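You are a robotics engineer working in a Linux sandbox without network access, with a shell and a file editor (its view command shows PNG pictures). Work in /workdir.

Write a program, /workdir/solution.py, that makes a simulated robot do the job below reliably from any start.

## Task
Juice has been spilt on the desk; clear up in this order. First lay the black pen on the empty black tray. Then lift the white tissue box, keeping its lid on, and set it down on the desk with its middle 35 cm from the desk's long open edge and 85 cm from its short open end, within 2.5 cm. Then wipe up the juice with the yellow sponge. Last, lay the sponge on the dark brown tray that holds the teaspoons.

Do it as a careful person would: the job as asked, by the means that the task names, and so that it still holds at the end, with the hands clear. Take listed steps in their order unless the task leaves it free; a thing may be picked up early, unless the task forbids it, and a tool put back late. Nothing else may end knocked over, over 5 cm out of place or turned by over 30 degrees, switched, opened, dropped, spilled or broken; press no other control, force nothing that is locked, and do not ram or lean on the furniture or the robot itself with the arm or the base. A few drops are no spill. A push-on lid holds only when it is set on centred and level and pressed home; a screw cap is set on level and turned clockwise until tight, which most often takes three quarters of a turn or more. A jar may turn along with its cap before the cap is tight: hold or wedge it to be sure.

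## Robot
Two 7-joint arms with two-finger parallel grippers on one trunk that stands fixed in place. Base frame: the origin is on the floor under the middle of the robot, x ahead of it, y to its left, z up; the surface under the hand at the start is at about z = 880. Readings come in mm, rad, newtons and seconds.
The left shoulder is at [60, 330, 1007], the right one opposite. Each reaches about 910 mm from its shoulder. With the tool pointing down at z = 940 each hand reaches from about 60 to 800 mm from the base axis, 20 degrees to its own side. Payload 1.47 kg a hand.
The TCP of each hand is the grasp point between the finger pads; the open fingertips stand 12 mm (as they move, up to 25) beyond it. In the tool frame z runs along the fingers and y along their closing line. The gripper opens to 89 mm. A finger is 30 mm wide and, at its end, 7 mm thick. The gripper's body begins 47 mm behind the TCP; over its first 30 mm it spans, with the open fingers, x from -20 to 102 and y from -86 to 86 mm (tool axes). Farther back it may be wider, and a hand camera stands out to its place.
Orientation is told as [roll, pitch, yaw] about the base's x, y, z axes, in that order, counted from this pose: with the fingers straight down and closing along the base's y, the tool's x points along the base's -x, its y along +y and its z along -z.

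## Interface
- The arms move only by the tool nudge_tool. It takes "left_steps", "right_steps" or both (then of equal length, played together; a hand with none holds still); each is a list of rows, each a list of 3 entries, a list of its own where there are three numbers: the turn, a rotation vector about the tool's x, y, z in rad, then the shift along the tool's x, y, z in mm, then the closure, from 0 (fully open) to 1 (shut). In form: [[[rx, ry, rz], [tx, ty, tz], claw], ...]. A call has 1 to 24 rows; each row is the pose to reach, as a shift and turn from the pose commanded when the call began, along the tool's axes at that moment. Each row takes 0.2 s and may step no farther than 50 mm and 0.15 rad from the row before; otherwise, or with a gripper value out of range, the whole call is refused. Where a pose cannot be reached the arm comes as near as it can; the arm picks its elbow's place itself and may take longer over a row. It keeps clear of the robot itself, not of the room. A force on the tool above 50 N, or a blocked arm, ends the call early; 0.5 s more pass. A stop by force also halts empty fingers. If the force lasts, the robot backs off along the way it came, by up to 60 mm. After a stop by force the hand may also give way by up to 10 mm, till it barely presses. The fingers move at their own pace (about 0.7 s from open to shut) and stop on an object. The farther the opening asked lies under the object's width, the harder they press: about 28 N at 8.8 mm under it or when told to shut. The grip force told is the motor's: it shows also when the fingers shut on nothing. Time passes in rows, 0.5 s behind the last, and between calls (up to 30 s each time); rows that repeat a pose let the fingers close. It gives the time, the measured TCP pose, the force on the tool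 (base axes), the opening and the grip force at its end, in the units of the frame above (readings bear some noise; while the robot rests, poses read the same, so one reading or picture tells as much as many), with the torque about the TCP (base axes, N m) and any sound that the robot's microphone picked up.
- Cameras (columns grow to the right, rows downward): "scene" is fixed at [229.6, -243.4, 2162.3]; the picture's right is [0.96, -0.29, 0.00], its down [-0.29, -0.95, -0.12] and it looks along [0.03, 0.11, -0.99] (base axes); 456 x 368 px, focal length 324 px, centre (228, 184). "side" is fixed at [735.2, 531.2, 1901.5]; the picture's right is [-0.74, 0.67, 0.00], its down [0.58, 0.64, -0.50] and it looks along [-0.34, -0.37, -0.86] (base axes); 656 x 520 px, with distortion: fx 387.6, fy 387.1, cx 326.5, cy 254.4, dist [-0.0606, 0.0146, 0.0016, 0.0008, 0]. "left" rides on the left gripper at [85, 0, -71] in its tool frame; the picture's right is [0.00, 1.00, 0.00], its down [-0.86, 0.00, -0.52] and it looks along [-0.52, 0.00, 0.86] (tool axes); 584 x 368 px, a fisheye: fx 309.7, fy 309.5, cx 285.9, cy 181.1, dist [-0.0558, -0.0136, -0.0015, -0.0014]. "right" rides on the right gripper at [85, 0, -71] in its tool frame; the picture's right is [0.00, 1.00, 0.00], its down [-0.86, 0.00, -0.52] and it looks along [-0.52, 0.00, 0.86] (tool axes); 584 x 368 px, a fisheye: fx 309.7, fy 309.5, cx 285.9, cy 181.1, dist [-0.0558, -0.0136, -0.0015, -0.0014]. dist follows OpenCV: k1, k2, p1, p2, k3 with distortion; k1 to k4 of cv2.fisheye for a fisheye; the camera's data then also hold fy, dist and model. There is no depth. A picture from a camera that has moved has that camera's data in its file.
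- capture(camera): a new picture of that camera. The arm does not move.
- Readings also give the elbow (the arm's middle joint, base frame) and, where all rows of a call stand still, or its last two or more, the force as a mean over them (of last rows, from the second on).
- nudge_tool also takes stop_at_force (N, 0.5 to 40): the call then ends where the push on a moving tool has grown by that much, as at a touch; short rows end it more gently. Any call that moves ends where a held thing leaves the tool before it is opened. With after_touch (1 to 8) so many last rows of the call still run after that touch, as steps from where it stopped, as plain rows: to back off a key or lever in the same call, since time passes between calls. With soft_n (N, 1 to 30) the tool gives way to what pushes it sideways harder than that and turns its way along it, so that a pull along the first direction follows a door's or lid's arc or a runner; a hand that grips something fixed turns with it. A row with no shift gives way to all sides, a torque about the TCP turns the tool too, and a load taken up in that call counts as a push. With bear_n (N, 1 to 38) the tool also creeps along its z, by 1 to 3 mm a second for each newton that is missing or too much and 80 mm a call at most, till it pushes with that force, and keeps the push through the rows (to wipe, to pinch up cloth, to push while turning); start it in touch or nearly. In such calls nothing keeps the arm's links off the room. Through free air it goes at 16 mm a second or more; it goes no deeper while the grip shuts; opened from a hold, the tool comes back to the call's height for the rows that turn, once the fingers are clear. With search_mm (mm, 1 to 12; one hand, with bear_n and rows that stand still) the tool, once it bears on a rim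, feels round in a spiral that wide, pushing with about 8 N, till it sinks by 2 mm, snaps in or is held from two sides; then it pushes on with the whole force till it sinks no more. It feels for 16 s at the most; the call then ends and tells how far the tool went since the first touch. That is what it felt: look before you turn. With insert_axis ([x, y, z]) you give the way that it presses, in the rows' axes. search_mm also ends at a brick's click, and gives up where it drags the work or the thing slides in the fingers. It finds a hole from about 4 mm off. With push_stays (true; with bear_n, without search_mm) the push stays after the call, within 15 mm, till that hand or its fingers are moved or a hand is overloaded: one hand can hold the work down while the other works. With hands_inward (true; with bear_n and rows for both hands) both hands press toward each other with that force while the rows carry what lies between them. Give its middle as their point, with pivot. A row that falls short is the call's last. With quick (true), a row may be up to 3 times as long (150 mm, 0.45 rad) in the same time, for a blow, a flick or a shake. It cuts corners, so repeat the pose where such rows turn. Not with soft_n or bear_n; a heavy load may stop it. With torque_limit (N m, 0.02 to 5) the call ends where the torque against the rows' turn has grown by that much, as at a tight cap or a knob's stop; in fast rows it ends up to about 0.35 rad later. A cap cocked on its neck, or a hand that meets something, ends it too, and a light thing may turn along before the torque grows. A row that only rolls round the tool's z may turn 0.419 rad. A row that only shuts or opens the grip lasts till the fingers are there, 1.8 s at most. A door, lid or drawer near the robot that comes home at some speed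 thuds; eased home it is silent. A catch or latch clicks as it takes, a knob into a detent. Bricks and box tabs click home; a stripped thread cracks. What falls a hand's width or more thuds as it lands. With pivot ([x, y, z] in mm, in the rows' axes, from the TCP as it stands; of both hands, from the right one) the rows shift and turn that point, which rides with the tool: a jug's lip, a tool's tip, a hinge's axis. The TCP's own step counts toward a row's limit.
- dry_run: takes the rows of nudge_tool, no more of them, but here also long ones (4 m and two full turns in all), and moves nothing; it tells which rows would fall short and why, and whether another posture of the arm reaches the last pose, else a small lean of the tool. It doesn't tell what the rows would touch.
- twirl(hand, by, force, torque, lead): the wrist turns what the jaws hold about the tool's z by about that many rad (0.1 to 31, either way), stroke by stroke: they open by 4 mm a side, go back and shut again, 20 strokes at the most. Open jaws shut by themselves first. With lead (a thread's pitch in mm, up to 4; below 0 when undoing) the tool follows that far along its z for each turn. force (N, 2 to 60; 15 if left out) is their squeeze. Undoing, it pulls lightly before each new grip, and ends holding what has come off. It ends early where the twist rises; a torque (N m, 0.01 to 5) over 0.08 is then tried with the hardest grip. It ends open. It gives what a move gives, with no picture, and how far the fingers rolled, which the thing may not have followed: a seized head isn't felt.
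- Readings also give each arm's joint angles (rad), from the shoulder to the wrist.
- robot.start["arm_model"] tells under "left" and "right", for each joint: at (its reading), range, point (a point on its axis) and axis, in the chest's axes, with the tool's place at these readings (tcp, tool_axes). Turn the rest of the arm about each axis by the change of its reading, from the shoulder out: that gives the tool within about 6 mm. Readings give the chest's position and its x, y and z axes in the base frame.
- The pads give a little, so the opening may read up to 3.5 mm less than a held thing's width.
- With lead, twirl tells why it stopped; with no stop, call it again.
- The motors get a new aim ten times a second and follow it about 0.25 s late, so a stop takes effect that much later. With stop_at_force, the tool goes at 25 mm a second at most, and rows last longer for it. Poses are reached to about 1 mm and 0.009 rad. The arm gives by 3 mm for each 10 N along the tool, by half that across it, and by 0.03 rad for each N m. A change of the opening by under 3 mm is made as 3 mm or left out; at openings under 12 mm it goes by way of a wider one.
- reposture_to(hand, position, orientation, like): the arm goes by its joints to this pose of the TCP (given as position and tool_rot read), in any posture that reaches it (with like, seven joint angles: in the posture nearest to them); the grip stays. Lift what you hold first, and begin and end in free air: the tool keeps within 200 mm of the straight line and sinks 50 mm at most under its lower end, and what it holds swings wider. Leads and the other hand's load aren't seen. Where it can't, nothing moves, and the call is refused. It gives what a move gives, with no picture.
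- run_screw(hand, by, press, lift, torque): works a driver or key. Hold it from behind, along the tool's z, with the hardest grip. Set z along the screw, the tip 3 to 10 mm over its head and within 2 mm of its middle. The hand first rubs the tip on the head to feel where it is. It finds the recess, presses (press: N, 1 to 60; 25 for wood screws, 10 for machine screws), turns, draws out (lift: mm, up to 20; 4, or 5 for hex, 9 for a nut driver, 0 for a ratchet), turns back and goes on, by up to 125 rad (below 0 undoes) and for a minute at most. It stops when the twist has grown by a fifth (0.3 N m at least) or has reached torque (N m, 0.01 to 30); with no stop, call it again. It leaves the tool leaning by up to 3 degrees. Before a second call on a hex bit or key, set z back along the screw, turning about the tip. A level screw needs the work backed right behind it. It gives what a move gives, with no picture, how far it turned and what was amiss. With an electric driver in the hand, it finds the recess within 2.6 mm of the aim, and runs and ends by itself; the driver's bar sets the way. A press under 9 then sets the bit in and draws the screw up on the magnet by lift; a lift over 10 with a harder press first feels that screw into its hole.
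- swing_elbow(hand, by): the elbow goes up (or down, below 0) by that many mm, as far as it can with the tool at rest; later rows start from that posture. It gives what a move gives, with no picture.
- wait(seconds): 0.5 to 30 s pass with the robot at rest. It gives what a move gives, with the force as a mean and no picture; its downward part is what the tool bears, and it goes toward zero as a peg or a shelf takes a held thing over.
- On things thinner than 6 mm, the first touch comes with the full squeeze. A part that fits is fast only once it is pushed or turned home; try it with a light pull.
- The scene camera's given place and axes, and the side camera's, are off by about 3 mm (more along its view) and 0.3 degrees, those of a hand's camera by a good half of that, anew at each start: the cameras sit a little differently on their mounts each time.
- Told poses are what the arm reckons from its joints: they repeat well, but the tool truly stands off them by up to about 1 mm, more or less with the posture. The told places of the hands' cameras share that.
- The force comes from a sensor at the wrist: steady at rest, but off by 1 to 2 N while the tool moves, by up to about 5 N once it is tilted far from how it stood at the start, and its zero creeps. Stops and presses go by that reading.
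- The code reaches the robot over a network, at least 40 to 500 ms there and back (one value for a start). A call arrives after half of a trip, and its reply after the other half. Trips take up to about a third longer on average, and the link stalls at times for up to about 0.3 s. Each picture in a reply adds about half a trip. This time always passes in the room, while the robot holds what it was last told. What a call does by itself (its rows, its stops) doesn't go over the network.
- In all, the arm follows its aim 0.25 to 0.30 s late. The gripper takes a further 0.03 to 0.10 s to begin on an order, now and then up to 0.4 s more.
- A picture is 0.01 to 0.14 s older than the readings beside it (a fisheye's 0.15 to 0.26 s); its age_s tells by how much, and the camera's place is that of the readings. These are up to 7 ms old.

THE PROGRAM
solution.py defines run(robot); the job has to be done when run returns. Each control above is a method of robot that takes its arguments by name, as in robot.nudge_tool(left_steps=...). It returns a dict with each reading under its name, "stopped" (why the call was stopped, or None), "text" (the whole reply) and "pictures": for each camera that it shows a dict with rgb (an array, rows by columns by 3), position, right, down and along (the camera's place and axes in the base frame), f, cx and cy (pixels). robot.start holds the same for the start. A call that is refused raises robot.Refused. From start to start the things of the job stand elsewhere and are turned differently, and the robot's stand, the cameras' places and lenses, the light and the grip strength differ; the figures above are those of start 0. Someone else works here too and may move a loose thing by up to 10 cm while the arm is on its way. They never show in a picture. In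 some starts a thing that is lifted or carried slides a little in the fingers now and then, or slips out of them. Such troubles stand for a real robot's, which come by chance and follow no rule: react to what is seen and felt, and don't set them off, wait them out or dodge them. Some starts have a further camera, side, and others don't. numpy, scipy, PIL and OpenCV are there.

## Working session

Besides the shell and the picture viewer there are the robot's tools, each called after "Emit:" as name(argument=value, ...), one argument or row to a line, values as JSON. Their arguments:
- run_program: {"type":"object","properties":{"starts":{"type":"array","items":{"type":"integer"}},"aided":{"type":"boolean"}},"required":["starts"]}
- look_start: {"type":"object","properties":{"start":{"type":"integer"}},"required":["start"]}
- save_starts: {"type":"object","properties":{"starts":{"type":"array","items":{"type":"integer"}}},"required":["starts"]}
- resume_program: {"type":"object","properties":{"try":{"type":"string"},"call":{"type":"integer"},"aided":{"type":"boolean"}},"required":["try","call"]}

Start 0 reads:
t: 0.0
left_position: [364.6, 143.6, 1205.8]
left_tool_rot: [-0.002, -0.002, 0.001]
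left_contact_force: [0.0, 0.0, 0.0]
left_ft_torque: [0.0, 0.0, 0.0]
left_grip_width: 88.9
left_grip_force: 0.1
left_joint angles: [0.967, -0.321, -0.307, 1.651, -0.098, 1.794, -2.487]
left_elbow: [48.0, 376.1, 1301.0]
right_position: [363.3, -144.9, 1120.5]
right_tool_rot: [0.0, 0.0, -0.001]
right_contact_force: [0.0, 0.0, 0.0]
right_ft_torque: [0.0, 0.0, 0.0]
right_grip_width: 88.9
right_grip_force: 0.0
right_joint angles: [1.08, -0.44, -0.398, 1.986, -0.166, 1.566, -2.423]
right_elbow: [39.8, -411.0, 1292.9]
chest position: [-0.1, -0.0, 1007.1]
chest axes: [[1.0, -0.0004, 0.0], [0.0004, 1.0, 0.0], [0.0, 0.0, 1.0]]
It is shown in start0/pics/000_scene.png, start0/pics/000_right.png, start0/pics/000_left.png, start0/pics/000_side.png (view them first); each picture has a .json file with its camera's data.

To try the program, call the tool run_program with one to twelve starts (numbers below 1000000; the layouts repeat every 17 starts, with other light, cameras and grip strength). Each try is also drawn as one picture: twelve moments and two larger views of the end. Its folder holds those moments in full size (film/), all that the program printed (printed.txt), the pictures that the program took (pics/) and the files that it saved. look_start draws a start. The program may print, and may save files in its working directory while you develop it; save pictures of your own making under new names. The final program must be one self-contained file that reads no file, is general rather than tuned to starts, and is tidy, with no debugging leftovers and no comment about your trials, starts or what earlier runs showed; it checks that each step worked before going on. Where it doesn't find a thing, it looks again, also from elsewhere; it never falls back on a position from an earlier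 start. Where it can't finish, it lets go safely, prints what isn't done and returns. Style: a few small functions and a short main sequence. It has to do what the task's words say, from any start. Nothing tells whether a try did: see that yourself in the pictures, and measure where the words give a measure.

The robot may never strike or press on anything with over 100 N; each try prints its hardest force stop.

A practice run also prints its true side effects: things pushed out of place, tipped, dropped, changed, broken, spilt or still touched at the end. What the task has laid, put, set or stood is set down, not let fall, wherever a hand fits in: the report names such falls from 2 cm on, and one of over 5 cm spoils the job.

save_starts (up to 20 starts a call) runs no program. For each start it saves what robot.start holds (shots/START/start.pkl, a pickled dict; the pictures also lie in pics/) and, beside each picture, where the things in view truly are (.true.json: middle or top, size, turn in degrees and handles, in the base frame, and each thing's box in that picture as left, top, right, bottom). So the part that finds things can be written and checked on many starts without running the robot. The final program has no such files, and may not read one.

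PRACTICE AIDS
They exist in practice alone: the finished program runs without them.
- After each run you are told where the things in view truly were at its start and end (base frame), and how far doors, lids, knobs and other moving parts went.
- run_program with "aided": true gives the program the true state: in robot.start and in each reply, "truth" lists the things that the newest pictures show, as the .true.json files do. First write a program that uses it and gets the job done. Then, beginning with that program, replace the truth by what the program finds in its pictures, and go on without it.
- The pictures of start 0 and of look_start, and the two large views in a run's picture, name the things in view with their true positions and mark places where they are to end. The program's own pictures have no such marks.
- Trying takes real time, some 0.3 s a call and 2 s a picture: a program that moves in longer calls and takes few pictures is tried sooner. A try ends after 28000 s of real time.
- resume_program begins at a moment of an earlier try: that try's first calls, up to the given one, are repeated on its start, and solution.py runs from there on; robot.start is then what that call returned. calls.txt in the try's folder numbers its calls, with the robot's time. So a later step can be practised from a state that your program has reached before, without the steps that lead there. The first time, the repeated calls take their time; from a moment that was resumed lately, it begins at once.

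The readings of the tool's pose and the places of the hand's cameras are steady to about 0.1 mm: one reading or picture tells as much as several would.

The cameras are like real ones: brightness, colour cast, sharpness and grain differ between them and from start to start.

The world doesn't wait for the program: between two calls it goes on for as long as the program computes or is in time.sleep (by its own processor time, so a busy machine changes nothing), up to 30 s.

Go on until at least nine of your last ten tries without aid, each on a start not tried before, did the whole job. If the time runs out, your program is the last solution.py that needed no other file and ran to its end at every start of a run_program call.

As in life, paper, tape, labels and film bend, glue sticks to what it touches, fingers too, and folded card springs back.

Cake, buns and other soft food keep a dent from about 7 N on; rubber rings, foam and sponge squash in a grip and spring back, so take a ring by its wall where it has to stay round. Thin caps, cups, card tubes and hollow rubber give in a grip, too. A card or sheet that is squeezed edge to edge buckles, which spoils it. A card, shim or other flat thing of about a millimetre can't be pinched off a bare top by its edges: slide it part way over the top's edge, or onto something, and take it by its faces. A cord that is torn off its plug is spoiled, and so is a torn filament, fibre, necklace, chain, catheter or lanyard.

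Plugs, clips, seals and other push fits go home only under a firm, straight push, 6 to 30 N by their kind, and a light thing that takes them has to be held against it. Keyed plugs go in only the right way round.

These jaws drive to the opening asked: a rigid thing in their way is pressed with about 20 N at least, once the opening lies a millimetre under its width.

```bash
cd /workdir; ls -laR . | head -50; cat start0/pics/*.json; nproc; free -g; python3 -c "import cv2, numpy, scipy; print(cv2.__version__, numpy.__version__, scipy.__version__)"
```

```text
.:
total 16
drwxr-xr-x  4 agent agent 4096 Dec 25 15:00 .
drwxr-xr-x 22 root  root  4096 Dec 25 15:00 ..
drwxr-xr-x  2 agent agent 4096 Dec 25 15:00 pics
drwxr-xr-x  3 agent agent 4096 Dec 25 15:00 start0

./pics:
total 8
drwxr-xr-x 2 agent agent 4096 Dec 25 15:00 .
drwxr-xr-x 4 agent agent 4096 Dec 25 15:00 ..

./start0:
total 12
drwxr-xr-x 3 agent agent 4096 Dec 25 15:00 .
drwxr-xr-x 4 agent agent 4096 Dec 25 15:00 ..
drwxr-xr-x 2 agent agent 4096 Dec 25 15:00 pics

./start0/pics:
total 1292
drwxr-xr-x 2 agent agent   4096 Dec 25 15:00 .
drwxr-xr-x 3 agent agent   4096 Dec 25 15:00 ..
-rw-r--r-- 1 agent agent    270 Jan  1  1970 000_left.json
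-rw-r--r-- 1 agent agent 231961 Jan  1  1970 000_left.png
-rw-r--r-- 1 agent agent    272 Jan  1  1970 000_right.json
-rw-r--r-- 1 agent agent 308027 Jan  1  1970 000_right.png
-rw-r--r-- 1 agent agent    196 Jan  1  1970 000_scene.json
-rw-r--r-- 1 agent agent 263773 Jan  1  1970 000_scene.png
-rw-r--r-- 1 agent agent    274 Jan  1  1970 000_side.json
-rw-r--r-- 1 agent agent 483509 Jan  1  1970 000_side.png
{"position": [279.6, 144.5, 1274.9], "right": [-0.0002, 1.0, 0.0003], "down": [0.8553, -0.0, 0.5182], "along": [0.5182, 0.0004, -0.8553], "f": 309.7, "cx": 285.9, "cy": 181.1, "fy": 309.5, "dist": [-0.0558, -0.0136, -0.0015, -0.0014], "model": "fisheye", "age_s": 0.218}{"position": [278.6, -145.0, 1190.6], "right": [0.002, 1.0, 0.0014], "down": [0.8561, -0.0025, 0.5168], "along": [0.5168, 0.0002, -0.8561], "f": 309.7, "cx": 285.9, "cy": 181.1, "fy": 309.5, "dist": [-0.0558, -0.0136, -0.0015, -0.0014], "model": "fisheye", "age_s": 0.178}{"position": [229.6, -243.4, 2162.3], "right": [0.9575, -0.2883, 0.0], "down": [-0.2863, -0.9507, -0.1191], "along": [0.0343, 0.114, -0.9929], "f": 324.4, "cx": 228.0, "cy": 184.0, "age_s": 0.102}{"position": [735.2, 531.2, 1901.5], "right": [-0.7389, 0.6738, 0.0], "down": [0.5826, 0.6389, -0.5023], "along": [-0.3385, -0.3712, -0.8647], "f": 387.6, "cx": 326.5, "cy": 254.4, "fy": 387.1, "dist": [-0.0606, 0.0146, 0.0016, 0.0008, 0], "model": "radial", "age_s": 0.093}2
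               total        used        free      shared  buff/cache   available
Mem:               3           0           3           0           0           3
Swap:              0           0           0
4.12.0 2.3.5 1.16.1
```

View /workdir/start0/pics/000_scene.png

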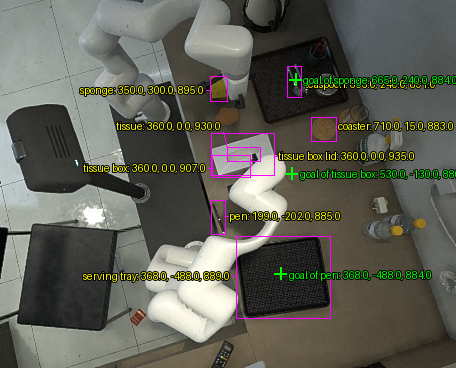

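View /workdir/start0/pics/000_side.png

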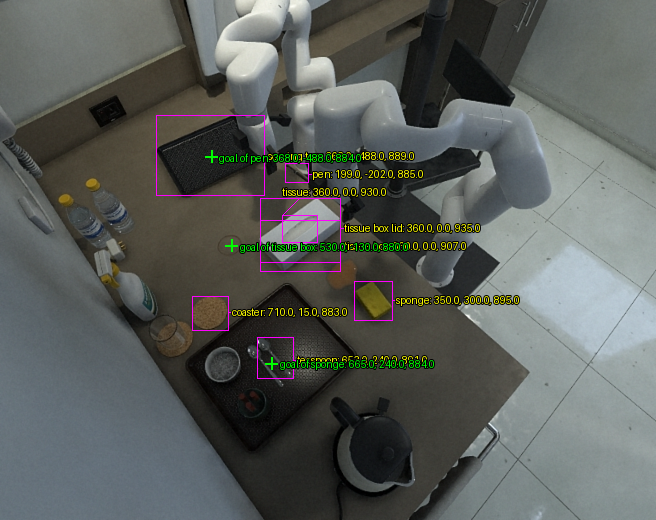

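View /workdir/start0/pics/000_left.png

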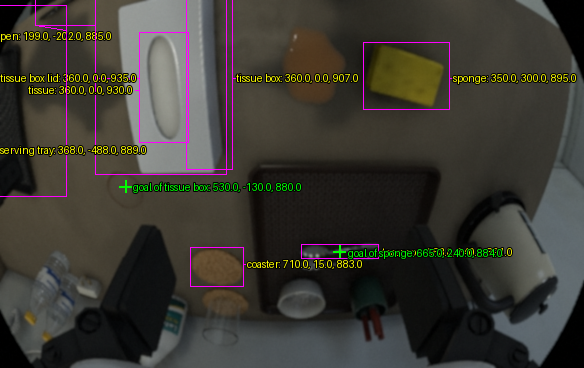

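View /workdir/start0/pics/000_right.png

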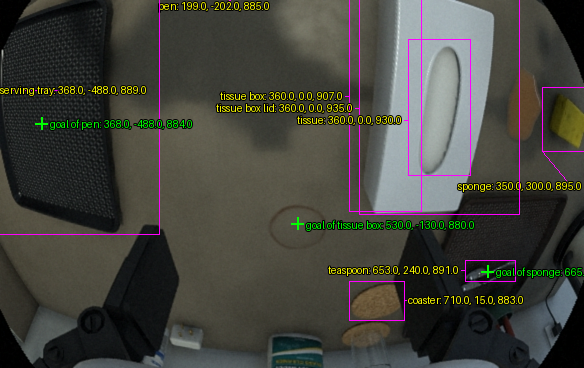

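Emit:
save_starts(
  starts=[0,1,2,3,4,5,6,7,8,9,10,11,12,13,14,15,16],
)

```text
shots/0: start.pkl, pics/000_scene.true.json, pics/000_right.true.json, pics/000_left.true.json, pics/000_side.true.json
shots/1: start.pkl, pics/000_scene.true.json, pics/000_right.true.json, pics/000_left.true.json, pics/000_side.true.json
shots/2: start.pkl, pics/000_scene.true.json, pics/000_right.true.json, pics/000_left.true.json, pics/000_side.true.json
shots/3: start.pkl, pics/000_scene.true.json, pics/000_right.true.json, pics/000_left.true.json, pics/000_side.true.json
shots/4: start.pkl, pics/000_scene.true.json, pics/000_right.true.json, pics/000_left.true.json, pics/000_side.true.json
shots/5: start.pkl, pics/000_scene.true.json, pics/000_right.true.json, pics/000_left.true.json, pics/000_side.true.json
shots/6: start.pkl, pics/000_scene.true.json, pics/000_right.true.json, pics/000_left.true.json, pics/000_side.true.json
shots/7: start.pkl, pics/000_scene.true.json, pics/000_right.true.json, pics/000_left.true.json, pics/000_side.true.json
shots/8: start.pkl, pics/000_scene.true.json, pics/000_right.true.json, pics/000_left.true.json, pics/000_side.true.json
shots/9: start.pkl, pics/000_scene.true.json, pics/000_right.true.json, pics/000_left.true.json, pics/000_side.true.json
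shots/10: start.pkl, pics/000_scene.true.json, pics/000_right.true.json, pics/000_left.true.json, pics/000_side.true.json
shots/11: start.pkl, pics/000_scene.true.json, pics/000_right.true.json, pics/000_left.true.json, pics/000_side.true.json
shots/12: start.pkl, pics/000_scene.true.json, pics/000_right.true.json, pics/000_left.true.json, pics/000_side.true.json
shots/13: start.pkl, pics/000_scene.true.json, pics/000_right.true.json, pics/000_left.true.json, pics/000_side.true.json
shots/14: start.pkl, pics/000_scene.true.json, pics/000_right.true.json, pics/000_left.true.json, pics/000_side.true.json
shots/15: start.pkl, pics/000_scene.true.json, pics/000_right.true.json, pics/000_left.true.json, pics/000_side.true.json
shots/16: start.pkl, pics/000_scene.true.json, pics/000_right.true.json, pics/000_left.true.json, pics/000_side.true.json
```

```bash
cd /workdir; ls shots/1 shots/1/pics; cat shots/0/pics/000_scene.true.json; echo; python3 -c "
import pickle,pprint,numpy as np
d=pickle.load(open('shots/0/start.pkl','rb'))
for k,v in d.items():
    if k=='pictures':
        for c,p in v.items():
            print(c,{kk:(vv if kk!='rgb' else vv.shape) for kk,vv in p.items()})
    else: print(k,':',v)
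"
```

```text
shots/1:
pics
start.pkl

shots/1/pics:
000_left.json
000_left.png
000_left.true.json
000_right.json
000_right.png
000_right.true.json
000_scene.json
000_scene.png
000_scene.true.json
000_side.json
000_side.png
000_side.true.json
{"time_s": 0.0, "things": [{"name": "pen", "centre": [199.0, -202.0, 885.0], "size": [142.0, 12.0, 10.0], "yaw": 94.0, "tilt": 0, "foot_top_z": [880.0, 890.0], "box": [211, 200, 225, 234]}, {"name": "black tray", "top": [368.0, -488.0, 884.0], "size": [294.0, 234.0], "yaw": 171.0}, {"name": "tissue box", "centre": [360.0, 0.0, 907.0], "size": [228.0, 108.0, 55.0], "yaw": 180.0, "tilt": 0, "foot_top_z": [880.0, 935.0], "box": [212, 155, 250, 177]}, {"name": "desk top", "top": [541.0, -78.0, 880.0], "size": [708.0, 1585.0], "yaw": 180.0}, {"name": "sponge", "centre": [350.0, 300.0, 895.0], "corners": [[371.0, 250.0, 897.0], [387.0, 340.0, 897.0], [329.0, 350.0, 897.0], [313.0, 260.0, 897.0]], "top_z": 910.0, "box": [210, 76, 227, 101]}, {"name": "brown tray", "top": [665.0, 240.0, 884.0], "size": [326.0, 266.0], "yaw": 180.0}, {"name": "tissue box lid", "centre": [360.0, 0.0, 935.0], "size": [228.0, 108.0, 6.0], "yaw": 180.0, "tilt": 0, "foot_top_z": [932.0, 938.0], "box": [211, 133, 274, 175]}, {"name": "tissue", "centre": [360.0, 0.0, 930.0], "corners": [[265.0, -46.0, 930.0], [455.0, -46.0, 930.0], [455.0, 46.0, 930.0], [265.0, 46.0, 930.0]], "top_z": 931.0, "own_corners": [[455.0, 46.0, 930.0], [265.0, 46.0, 930.0], [265.0, -46.0, 930.0], [455.0, -46.0, 930.0]], "lies_open": 1.0, "box": [227, 147, 260, 161]}, {"name": "serving tray", "centre": [368.0, -488.0, 889.0], "size": [328.0, 267.0, 18.0], "yaw": 171.0, "tilt": 0, "foot_top_z": [880.0, 898.0], "box": [236, 236, 330, 318]}, {"name": "teaspoon", "centre": [653.0, 240.0, 891.0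], "size": [140.0, 29.0, 14.0], "yaw": -90.0, "tilt": 0, "foot_top_z": [884.0, 898.0], "handles": [[653.0, 259.0, 890.0]], "box": [287, 66, 301, 97]}, {"name": "coaster", "centre": [710.0, 15.0, 883.0], "size": [100.0, 100.0, 6.0], "yaw": -165.0, "tilt": 0, "foot_top_z": [880.0, 886.0], "box": [311, 117, 336, 141]}]}
stopped : None
text : t: 0.0
left_position: [364.6, 143.6, 1205.8]
left_tool_rot: [-0.002, -0.002, 0.001]
left_contact_force: [0.0, 0.0, 0.0]
left_ft_torque: [0.0, 0.0, 0.0]
left_grip_width: 88.9
left_grip_force: 0.1
left_joint angles: [0.967, -0.321, -0.307, 1.651, -0.098, 1.794, -2.487]
left_elbow: [48.0, 376.1, 1301.0]
right_position: [363.3, -144.9, 1120.5]
right_tool_rot: [0.0, 0.0, -0.001]
right_contact_force: [0.0, 0.0, 0.0]
right_ft_torque: [0.0, 0.0, 0.0]
right_grip_width: 88.9
right_grip_force: 0.0
right_joint angles: [1.08, -0.44, -0.398, 1.986, -0.166, 1.566, -2.423]
right_elbow: [39.8, -411.0, 1292.9]
chest position: [-0.1, -0.0, 1007.1]
chest axes: [[1.0, -0.0004, 0.0], [0.0004, 1.0, 0.0], [0.0, 0.0, 1.0]]
t : 0.0
left_position : [364.6, 143.6, 1205.8]
left_tool_rot : [-0.002, -0.002, 0.001]
left_contact_force : [0.0, 0.0, 0.0]
left_ft_torque : [0.0, 0.0, 0.0]
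left_grip_width : 88.9
left_grip_force : 0.1
left_joint angles : [0.967, -0.321, -0.307, 1.651, -0.098, 1.794, -2.487]
left_elbow : [48.0, 376.1, 1301.0]
right_position : [363.3, -144.9, 1120.5]
right_tool_rot : [0.0, 0.0, -0.001]
right_contact_force : [0.0, 0.0, 0.0]
right_ft_torque : [0.0, 0.0, 0.0]
right_grip_width : 88.9
right_grip_force : 0.0
right_joint angles : [1.08, -0.44, -0.398, 1.986, -0.166, 1.566, -2.423]
right_elbow : [39.8, -411.0, 1292.9]
chest position : [-0.1, -0.0, 1007.1]
chest axes : [[1.0, -0.0004, 0.0], [0.0004, 1.0, 0.0], [0.0, 0.0, 1.0]]
scene {'position': array([ 229.6, -243.4, 2162.3]), 'right': array([ 0.9575, -0.2883,  0.    ]), 'down': array([-0.2863, -0.9507, -0.1191]), 'along': array([ 0.0343,  0.114 , -0.9929]), 'f': 324.4, 'cx': 228.0, 'cy': 184.0, 'age_s': 0.102, 'rgb': (368, 456, 3)}
right {'position': array([ 278.6, -145. , 1190.6]), 'right': array([0.002 , 1.    , 0.0014]), 'down': array([ 0.8561, -0.0025,  0.5168]), 'along': array([ 5.168e-01,  2.000e-04, -8.561e-01]), 'f': 309.7, 'cx': 285.9, 'cy': 181.1, 'fy': 309.5, 'dist': array([-0.0558, -0.0136, -0.0015, -0.0014]), 'model': 'fisheye', 'age_s': 0.178, 'rgb': (368, 584, 3)}
left {'position': array([ 279.6,  144.5, 1274.9]), 'right': array([-2.e-04,  1.e+00,  3.e-04]), 'down': array([ 0.8553, -0.    ,  0.5182]), 'along': array([ 5.182e-01,  4.000e-04, -8.553e-01]), 'f': 309.7, 'cx': 285.9, 'cy': 181.1, 'fy': 309.5, 'dist': array([-0.0558, -0.0136, -0.0015, -0.0014]), 'model': 'fisheye', 'age_s': 0.218, 'rgb': (368, 584, 3)}
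side {'position': array([ 735.2,  531.2, 1901.5]), 'right': array([-0.7389,  0.6738,  0.    ]), 'down': array([ 0.5826,  0.6389, -0.5023]), 'along': array([-0.3385, -0.3712, -0.8647]), 'f': 387.6, 'cx': 326.5, 'cy': 254.4, 'fy': 387.1, 'dist': array([-0.0606,  0.0146,  0.0016,  0.0008,  0.    ]), 'model': 'radial', 'age_s': 0.093, 'rgb': (520, 656, 3)}
arm_model : {'left': {'at': [0.96744, -0.32149, -0.30788, 1.65178, -0.09844, 1.79455, -2.48779], 'range': [[-3.05433, 3.05433], [-2.02458, 2.05949], [-3.05433, 3.05433], [-0.05236, 3.15905], [-3.05433, 3.05433], [-1.65806, 3.10669], [-3.05433, 3.05433]], 'point': [[60.0, 330.0, 0.0], [60.0, 330.0, 0.0], [7.5, 406.2, 278.0], [47.5, 376.2, 293.8], [303.7, 190.1, 445.5], [303.7, 190.1, 445.5], [364.3, 143.8, 348.6]], 'axis': [[0.0, 0.0, -1.0], [0.8234, 0.5675, 0.0], [0.1793, -0.2602, -0.9488], [0.6215, 0.7776, -0.0958], [-0.7747, 0.5916, -0.2234], [0.607, 0.7947, 0.0], [-0.0012, 0.0009, 1.0]], 'slides': [False, False, False, False, False, False, False], 'tcp': [364.4, 143.7, 198.8], 'tool_axes': [[-1.0, -0.0016, -0.0012], [-0.0016, 1.0, -0.0009], [0.0012, -0.0009, -1.0]]}, 'right': {'at': [1.08053, -0.44, -0.39759, 1.98618, -0.16528, 1.56504, -2.42269], 'range': [[-3.05433, 3.05433], [-2.02458, 2.05949], [-3.05433, 3.05433], [-0.05236, 3.15905], [-3.05433, 3.05433], [-1.65806, 3.10669], [-3.05433, 3.05433]], 'point': [[60.0, -330.0, 0.0], [60.0, -330.0, 0.0], [1.2, -440.1, 265.1], [39.8, -411.0, 285.7], [306.4, -195.0, 360.2], [306.4, -195.0, 360.2], [363.6, -144.9, 263.2]], 'axis': [[0.0, 0.0, 1.0], [-0.8822, 0.4708, 0.0], [-0.2005, -0.3758, 0.9048], [-0.6484, 0.7432, 0.165], [0.7529, 0.6582, -0.0058], [-0.6582, 0.7529, 0.0005], [-0.0003, 0.0004, -1.0]], 'slides': [False, False, False, False, False, False, False], 'tcp': [363.5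, -144.8, 113.4], 'tool_axes': [[-1.0, 0.0005, 0.0003], [0.0005, 1.0, 0.0004], [-0.0003, 0.0004, -1.0]]}}
```

```bash
cd /workdir; cat > tab.py <<'E'
import json,pickle,sys,glob,os
for s in map(int,sys.argv[1:]):
    d=pickle.load(open(f'shots/{s}/start.pkl','rb'))
    T={}
    for f in glob.glob(f'shots/{s}/pics/*.true.json'):
        for t in json.load(open(f))['things']: T[t['name']]=t
    print('==',s,list(d['pictures']),'L',d['left_position'],d['left_tool_rot'],'R',d['right_position'],d['right_tool_rot'],'chest',d['chest position'])
    for n,t in T.items():
        if n in('tissue','tissue box lid','black tray'):continue
        print('   ',n,t.get('centre',t.get('top')),t.get('size'),t.get('yaw'),t.get('corners',''))
E
python3 tab.py $(seq 0 16)
```

```text
== 0 ['scene', 'right', 'left', 'side'] L [364.6, 143.6, 1205.8] [-0.002, -0.002, 0.001] R [363.3, -144.9, 1120.5] [0.0, 0.0, -0.001] chest [-0.1, -0.0, 1007.1]
    pen [199.0, -202.0, 885.0] [142.0, 12.0, 10.0] 94.0 
    tissue box [360.0, 0.0, 907.0] [228.0, 108.0, 55.0] 180.0 
    desk top [541.0, -78.0, 880.0] [708.0, 1585.0] 180.0 
    sponge [350.0, 300.0, 895.0] None None [[371.0, 250.0, 897.0], [387.0, 340.0, 897.0], [329.0, 350.0, 897.0], [313.0, 260.0, 897.0]]
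    brown tray [665.0, 240.0, 884.0] [326.0, 266.0] 180.0 
    serving tray [368.0, -488.0, 889.0] [328.0, 267.0, 18.0] 171.0 
    teaspoon [653.0, 240.0, 891.0] [140.0, 29.0, 14.0] -90.0 
    coaster [710.0, 15.0, 883.0] [100.0, 100.0, 6.0] -165.0 
== 1 ['scene', 'right', 'left', 'side'] L [364.3, 143.0, 1157.6] [0.002, 0.0, -0.002] R [369.2, -130.9, 1191.9] [0.0, 0.0, 0.0] chest [-0.2, 0.0, 1007.1]
    pen [351.0, -161.0, 885.0] [142.0, 12.0, 10.0] 83.0 
    tissue box [410.0, 0.0, 907.0] [228.0, 108.0, 55.0] 180.0 
    desk top [591.0, -78.0, 880.0] [708.0, 1585.0] 180.0 
    sponge [400.0, 300.0, 895.0] None None [[421.0, 250.0, 897.0], [437.0, 340.0, 897.0], [379.0, 350.0, 897.0], [363.0, 260.0, 897.0]]
    brown tray [715.0, 240.0, 884.0] [326.0, 266.0] 180.0 
    teaspoon [703.0, 240.0, 891.0] [140.0, 29.0, 14.0] -90.0 
== 2 ['scene', 'right', 'left', 'side'] L [362.7, 147.5, 1165.5] [0.0, 0.0, 0.0] R [357.8, -159.3, 1172.0] [0.0, 0.0, -0.002] chest [-0.2, -0.0, 1007.2]
    pen [284.0, -106.0, 885.0] [142.0, 12.0, 10.0] -87.0 
    tissue box [360.0, 50.0, 907.0] [228.0, 108.0, 55.0] 180.0 
    desk top [541.0, -28.0, 880.0] [708.0, 1585.0] 180.0 
    sponge [350.0, 350.0, 895.0] None None [[371.0, 300.0, 897.0], [387.0, 390.0, 897.0], [329.0, 400.0, 897.0], [313.0, 310.0, 897.0]]
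    brown tray [665.0, 290.0, 884.0] [326.0, 266.0] 180.0 
    teaspoon [685.0, 290.0, 891.0] [140.0, 29.0, 14.0] -90.0 
    tea tray [665.0, 290.0, 889.0] [360.0, 300.0, 18.0] 180.0 
== 3 ['scene', 'right', 'left', 'side'] L [353.5, 168.5, 1217.3] [0.002, 0.002, -0.002] R [359.8, -154.7, 1128.4] [0.0, 0.0, -0.002] chest [0.1, -0.2, 1007.1]
    pen [249.0, -174.0, 885.0] [142.0, 12.0, 10.0] 74.0 
    tissue box [360.0, 0.0, 907.0] [228.0, 108.0, 55.0] 180.0 
    desk top [541.0, -78.0, 880.0] [708.0, 1585.0] 180.0 
    sponge [350.0, 300.0, 895.0] None None [[371.0, 250.0, 897.0], [387.0, 340.0, 897.0], [329.0, 350.0, 897.0], [313.0, 260.0, 897.0]]
    brown tray [665.0, 240.0, 884.0] [326.0, 266.0] 180.0 
    teaspoon [653.0, 240.0, 891.0] [140.0, 29.0, 14.0] -90.0 
== 4 ['scene', 'right', 'left', 'side'] L [360.4, 152.9, 1141.5] [-0.002, 0.0, -0.002] R [363.5, -146.0, 1139.8] [0.0, 0.0, 0.0] chest [-0.0, -0.1, 1007.1]
    pen [295.0, -227.0, 885.0] [142.0, 12.0, 10.0] 165.0 
    tissue box [360.0, 0.0, 907.0] [228.0, 108.0, 55.0] 180.0 
    desk top [541.0, -78.0, 880.0] [708.0, 1585.0] 180.0 
    sponge [350.0, 300.0, 895.0] None None [[371.0, 250.0, 897.0], [387.0, 340.0, 897.0], [329.0, 350.0, 897.0], [313.0, 260.0, 897.0]]
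    brown tray [665.0, 240.0, 884.0] [326.0, 266.0] 180.0 
    teaspoon [685.0, 240.0, 891.0] [140.0, 29.0, 14.0] -90.0 
    tea tray [665.0, 240.0, 889.0] [360.0, 300.0, 18.0] 180.0 
== 5 ['scene', 'right', 'left', 'side'] L [355.6, 165.1, 1114.5] [0.0, 0.0, 0.0] R [346.1, -183.5, 1180.5] [0.002, 0.0, -0.002] chest [-0.0, -0.2, 1006.9]
    pen [269.0, -148.0, 885.0] [142.0, 12.0, 10.0] 128.0 
    tissue box [360.0, 0.0, 907.0] [228.0, 108.0, 55.0] 180.0 
    desk top [541.0, -78.0, 880.0] [708.0, 1585.0] 180.0 
    sponge [350.0, 300.0, 895.0] None None [[371.0, 250.0, 897.0], [387.0, 340.0, 897.0], [329.0, 350.0, 897.0], [313.0, 260.0, 897.0]]
    brown tray [665.0, 240.0, 884.0] [326.0, 266.0] 180.0 
    teaspoon [685.0, 240.0, 891.0] [140.0, 29.0, 14.0] -90.0 
    tea tray [665.0, 240.0, 889.0] [360.0, 300.0, 18.0] 180.0 
    kettle switch [534.0, 512.0, 918.0] None None 
    coaster [710.0, 15.0, 883.0] [100.0, 100.0, 6.0] -165.0 
== 6 ['scene', 'right', 'left', 'side'] L [378.2, 102.2, 1163.3] [0.002, 0.0, 0.0] R [328.3, -213.3, 1208.8] [-0.002, 0.0, -0.002] chest [-0.1, -0.0, 1006.9]
    pen [290.0, -226.0, 885.0] [142.0, 12.0, 10.0] 48.0 
    tissue box [410.0, -50.0, 907.0] [228.0, 108.0, 55.0] 180.0 
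    desk top [591.0, -128.0, 880.0] [708.0, 1585.0] 180.0 
    sponge [400.0, 250.0, 895.0] None None [[421.0, 200.0, 897.0], [437.0, 290.0, 897.0], [379.0, 300.0, 897.0], [363.0, 210.0, 897.0]]
    brown tray [715.0, 190.0, 884.0] [326.0, 266.0] 180.0 
    teaspoon [703.0, 190.0, 891.0] [140.0, 29.0, 14.0] -90.0 
    tea tray [715.0, 190.0, 889.0] [360.0, 300.0, 18.0] 180.0 
== 7 ['scene', 'right', 'left', 'side'] L [326.0, 216.6, 1215.7] [0.0, 0.0, -0.002] R [384.1, -75.1, 1118.4] [0.0, 0.0, 0.0] chest [-0.0, -0.1, 1007.3]
    pen [297.0, -54.0, 885.0] [142.0, 12.0, 10.0] -25.0 
    tissue box [360.0, 100.0, 907.0] [228.0, 108.0, 55.0] 180.0 
    desk top [541.0, 22.0, 880.0] [708.0, 1585.0] 180.0 
    sponge [350.0, 400.0, 895.0] None None [[371.0, 350.0, 897.0], [387.0, 440.0, 897.0], [329.0, 450.0, 897.0], [313.0, 360.0, 897.0]]
    brown tray [665.0, 340.0, 884.0] [326.0, 266.0] 180.0 
    lid [750.0, -320.0, 1090.0] [32.0, 32.0, 13.0] 180.0 
    coaster [710.0, 115.0, 883.0] [100.0, 100.0, 6.0] -165.0 
== 8 ['scene', 'right', 'left', 'side'] L [365.2, 141.0, 1165.3] [0.0, 0.0, 0.0] R [367.8, -135.0, 1174.2] [-0.002, 0.0, -0.002] chest [-0.0, 0.1, 1006.9]
    pen [253.0, -133.0, 885.0] [142.0, 12.0, 10.0] 142.0 
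    tissue box [360.0, 0.0, 907.0] [228.0, 108.0, 55.0] 180.0 
    desk top [541.0, -77.0, 880.0] [708.0, 1585.0] -180.0 
    sponge [350.0, 300.0, 895.0] None None [[371.0, 250.0, 897.0], [387.0, 340.0, 897.0], [329.0, 350.0, 897.0], [313.0, 260.0, 897.0]]
    brown tray [665.0, 240.0, 884.0] [326.0, 266.0] 180.0 
    serving tray [299.0, -368.0, 889.0] [328.0, 267.0, 18.0] 92.0 
    teaspoon [685.0, 240.0, 891.0] [140.0, 29.0, 14.0] -90.0 
    tea tray [665.0, 240.0, 889.0] [360.0, 300.0, 18.0] 180.0 
== 9 ['scene', 'right', 'left', 'side'] L [375.1, 112.8, 1150.8] [0.002, 0.0, 0.0] R [366.8, -136.4, 1216.9] [0.0, 0.0, 0.0] chest [0.0, 0.1, 1007.0]
    pen [353.0, -195.0, 885.0] [142.0, 12.0, 10.0] 20.0 
    tissue box [410.0, 0.0, 907.0] [228.0, 108.0, 55.0] 180.0 
    desk top [591.0, -78.0, 880.0] [708.0, 1585.0] 180.0 
    sponge [400.0, 300.0, 895.0] None None [[421.0, 250.0, 897.0], [437.0, 340.0, 897.0], [379.0, 350.0, 897.0], [363.0, 260.0, 897.0]]
    brown tray [715.0, 240.0, 884.0] [326.0, 266.0] 180.0 
    teaspoon [703.0, 240.0, 891.0] [140.0, 29.0, 14.0] -90.0 
== 10 ['scene', 'right', 'left', 'side'] L [382.2, 86.5, 1211.4] [0.0, 0.0, 0.0] R [353.2, -170.1, 1154.2] [0.0, 0.0, -0.002] chest [0.0, -0.0, 1006.9]
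    pen [349.0, -252.0, 885.0] [142.0, 12.0, 10.0] 1.0 
    tissue box [410.0, -50.0, 907.0] [228.0, 108.0, 55.0] 180.0 
    desk top [591.0, -128.0, 880.0] [708.0, 1585.0] 180.0 
    sponge [400.0, 250.0, 895.0] None None [[421.0, 200.0, 897.0], [437.0, 290.0, 897.0], [379.0, 300.0, 897.0], [363.0, 210.0, 897.0]]
    brown tray [715.0, 190.0, 884.0] [326.0, 266.0] 180.0 
    serving tray [420.0, -510.0, 889.0] [328.0, 267.0, 18.0] 61.0 
== 11 ['scene', 'right', 'left', 'side'] L [359.6, 154.8, 1146.6] [0.005, 0.0, -0.002] R [362.8, -147.2, 1149.5] [0.0, 0.0, 0.0] chest [-0.1, 0.1, 1007.0]
    pen [361.0, -279.0, 885.0] [142.0, 12.0, 10.0] 176.0 
    tissue box [410.0, 50.0, 907.0] [228.0, 108.0, 55.0] 180.0 
    desk top [591.0, -28.0, 880.0] [708.0, 1585.0] 180.0 
    sponge [400.0, 350.0, 895.0] None None [[421.0, 300.0, 897.0], [437.0, 390.0, 897.0], [379.0, 400.0, 897.0], [363.0, 310.0, 897.0]]
    brown tray [715.0, 290.0, 884.0] [326.0, 266.0] 180.0 
    teaspoon [703.0, 290.0, 891.0] [140.0, 29.0, 14.0] -90.0 
    serving tray [477.0, -492.0, 889.0] [328.0, 267.0, 18.0] 19.0 
== 12 ['scene', 'right', 'left', 'side'] L [381.1, 89.4, 1137.1] [0.0, 0.0, -0.002] R [345.8, -183.2, 1126.0] [0.0, 0.0, 0.0] chest [-0.1, -0.2, 1007.0]
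    pen [317.0, -234.0, 885.0] [142.0, 12.0, 10.0] 68.0 
    tissue box [410.0, -50.0, 907.0] [228.0, 108.0, 55.0] 180.0 
    desk top [591.0, -128.0, 880.0] [708.0, 1585.0] 180.0 
    sponge [400.0, 250.0, 895.0] None None [[421.0, 200.0, 897.0], [437.0, 290.0, 897.0], [379.0, 300.0, 897.0], [363.0, 210.0, 897.0]]
    brown tray [715.0, 190.0, 884.0] [326.0, 266.0] 180.0 
    serving tray [489.0, -466.0, 889.0] [328.0, 267.0, 18.0] 175.0 
    teaspoon [735.0, 190.0, 891.0] [140.0, 29.0, 14.0] -90.0 
    tea tray [715.0, 190.0, 889.0] [360.0, 300.0, 18.0] 180.0 
== 13 ['scene', 'right', 'left', 'side'] L [362.9, 286.3, 1131.1] [0.0, 0.002, -0.002] R [383.0, -81.7, 1204.5] [0.0, 0.0, 0.0] chest [0.0, -0.1, 1007.0]
    pen [256.0, -52.0, 885.0] [142.0, 12.0, 10.0] -92.0 
    tissue box [360.0, 100.0, 907.0] [228.0, 108.0, 55.0] 180.0 
    desk top [541.0, 22.0, 880.0] [708.0, 1585.0] 180.0 
    sponge [350.0, 400.0, 895.0] None None [[371.0, 350.0, 897.0], [387.0, 440.0, 897.0], [329.0, 450.0, 897.0], [313.0, 360.0, 897.0]]
    brown tray [665.0, 340.0, 884.0] [326.0, 266.0] 180.0 
    teaspoon [685.0, 340.0, 891.0] [140.0, 29.0, 14.0] -90.0 
    tea tray [665.0, 340.0, 889.0] [360.0, 300.0, 18.0] 180.0 
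    kettle switch [534.0, 612.0, 918.0] None None 
    tea stick [751.0, 405.0, 950.0] [12.0, 12.0, 125.0] 180.0 
== 14 ['scene', 'right', 'left', 'side'] L [356.5, 164.1, 1195.8] [0.0, 0.0, 0.001] R [357.4, -160.0, 1128.6] [0.0, 0.0, -0.002] chest [0.1, 0.1, 1007.0]
    pen [261.0, -136.0, 885.0] [142.0, 12.0, 10.0] 127.0 
    tissue box [360.0, 50.0, 907.0] [228.0, 108.0, 55.0] 180.0 
    desk top [541.0, -28.0, 880.0] [708.0, 1585.0] 180.0 
    sponge [350.0, 350.0, 895.0] None None [[371.0, 300.0, 897.0], [387.0, 390.0, 897.0], [329.0, 400.0, 897.0], [313.0, 310.0, 897.0]]
    brown tray [665.0, 290.0, 884.0] [326.0, 266.0] 180.0 
    serving tray [351.0, -514.0, 889.0] [328.0, 267.0, 18.0] -127.0 
    teaspoon [653.0, 290.0, 891.0] [140.0, 29.0, 14.0] -90.0 
    lid [750.0, -370.0, 1090.0] [32.0, 32.0, 13.0] 180.0 
== 15 ['scene', 'right', 'left', 'side'] L [359.7, 154.7, 1156.0] [0.0, 0.0, 0.002] R [364.7, -142.2, 1145.8] [0.0, 0.0, 0.0] chest [-0.2, 0.1, 1007.0]
    pen [299.0, -225.0, 885.0] [142.0, 12.0, 10.0] -150.0 
    tissue box [410.0, 0.0, 907.0] [228.0, 108.0, 55.0] 180.0 
    desk top [591.0, -78.0, 880.0] [708.0, 1585.0] 180.0 
    sponge [400.0, 300.0, 895.0] None None [[421.0, 250.0, 897.0], [437.0, 340.0, 897.0], [379.0, 350.0, 897.0], [363.0, 260.0, 897.0]]
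    brown tray [715.0, 240.0, 884.0] [326.0, 266.0] 180.0 
    serving tray [399.0, -484.0, 889.0] [328.0, 267.0, 18.0] -88.0 
    teaspoon [703.0, 240.0, 891.0] [140.0, 29.0, 14.0] -90.0 
== 16 ['scene', 'right', 'left', 'side'] L [380.8, 91.7, 1199.4] [0.0, 0.0, 0.0] R [343.7, -187.7, 1152.6] [-0.002, 0.0, -0.002] chest [0.0, -0.0, 1007.1]
    pen [308.0, -326.0, 885.0] [142.0, 12.0, 10.0] 150.0 
    tissue box [360.0, 0.0, 907.0] [228.0, 108.0, 55.0] 180.0 
    desk top [541.0, -78.0, 880.0] [708.0, 1585.0] 180.0 
    sponge [350.0, 300.0, 895.0] None None [[371.0, 250.0, 897.0], [387.0, 340.0, 897.0], [329.0, 350.0, 897.0], [313.0, 260.0, 897.0]]
    brown tray [665.0, 240.0, 884.0] [326.0, 266.0] 180.0 
    teaspoon [653.0, 240.0, 891.0] [140.0, 29.0, 14.0] -90.0 
    serving tray [411.0, -519.0, 889.0] [328.0, 267.0, 18.0] 180.0 
    tea tray [665.0, 240.0, 889.0] [360.0, 300.0, 18.0] 180.0 
```

```bash
cd /workdir; cat > mont.py <<'E'
import pickle,sys,numpy as np,cv2
cam=sys.argv[1]; out=sys.argv[2]; cols=int(sys.argv[3]); sc=float(sys.argv[4])
ims=[]
for s in map(int,sys.argv[5:]):
    d=pickle.load(open(f'shots/{s}/start.pkl','rb'))
    if cam not in d['pictures']: continue
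    im=d['pictures'][cam]['rgb'][...,::-1].copy()
    im=cv2.resize(im,None,fx=sc,fy=sc,interpolation=cv2.INTER_CUBIC)
    cv2.putText(im,str(s),(5,20),0,0.7,(0,255,255),2)
    ims.append(im)
h=max(i.shape[0] for i in ims);w=max(i.shape[1] for i in ims)
ims=[cv2.copyMakeBorder(i,0,h-i.shape[0],0,w-i.shape[1],0) for i in ims]
while len(ims)%cols: ims.append(np.zeros_like(ims[0]))
cv2.imwrite(out,np.vstack([np.hstack(ims[i:i+cols]) for i in range(0,len(ims),cols)]))
E
python3 mont.py scene /tmp/a.png 3 1.3 0 1 2 3 4 5 6 7 8; python3 mont.py scene /tmp/b.png 3 1.3 9 10 11 12 13 14 15 16
```

```text
(no output)
```

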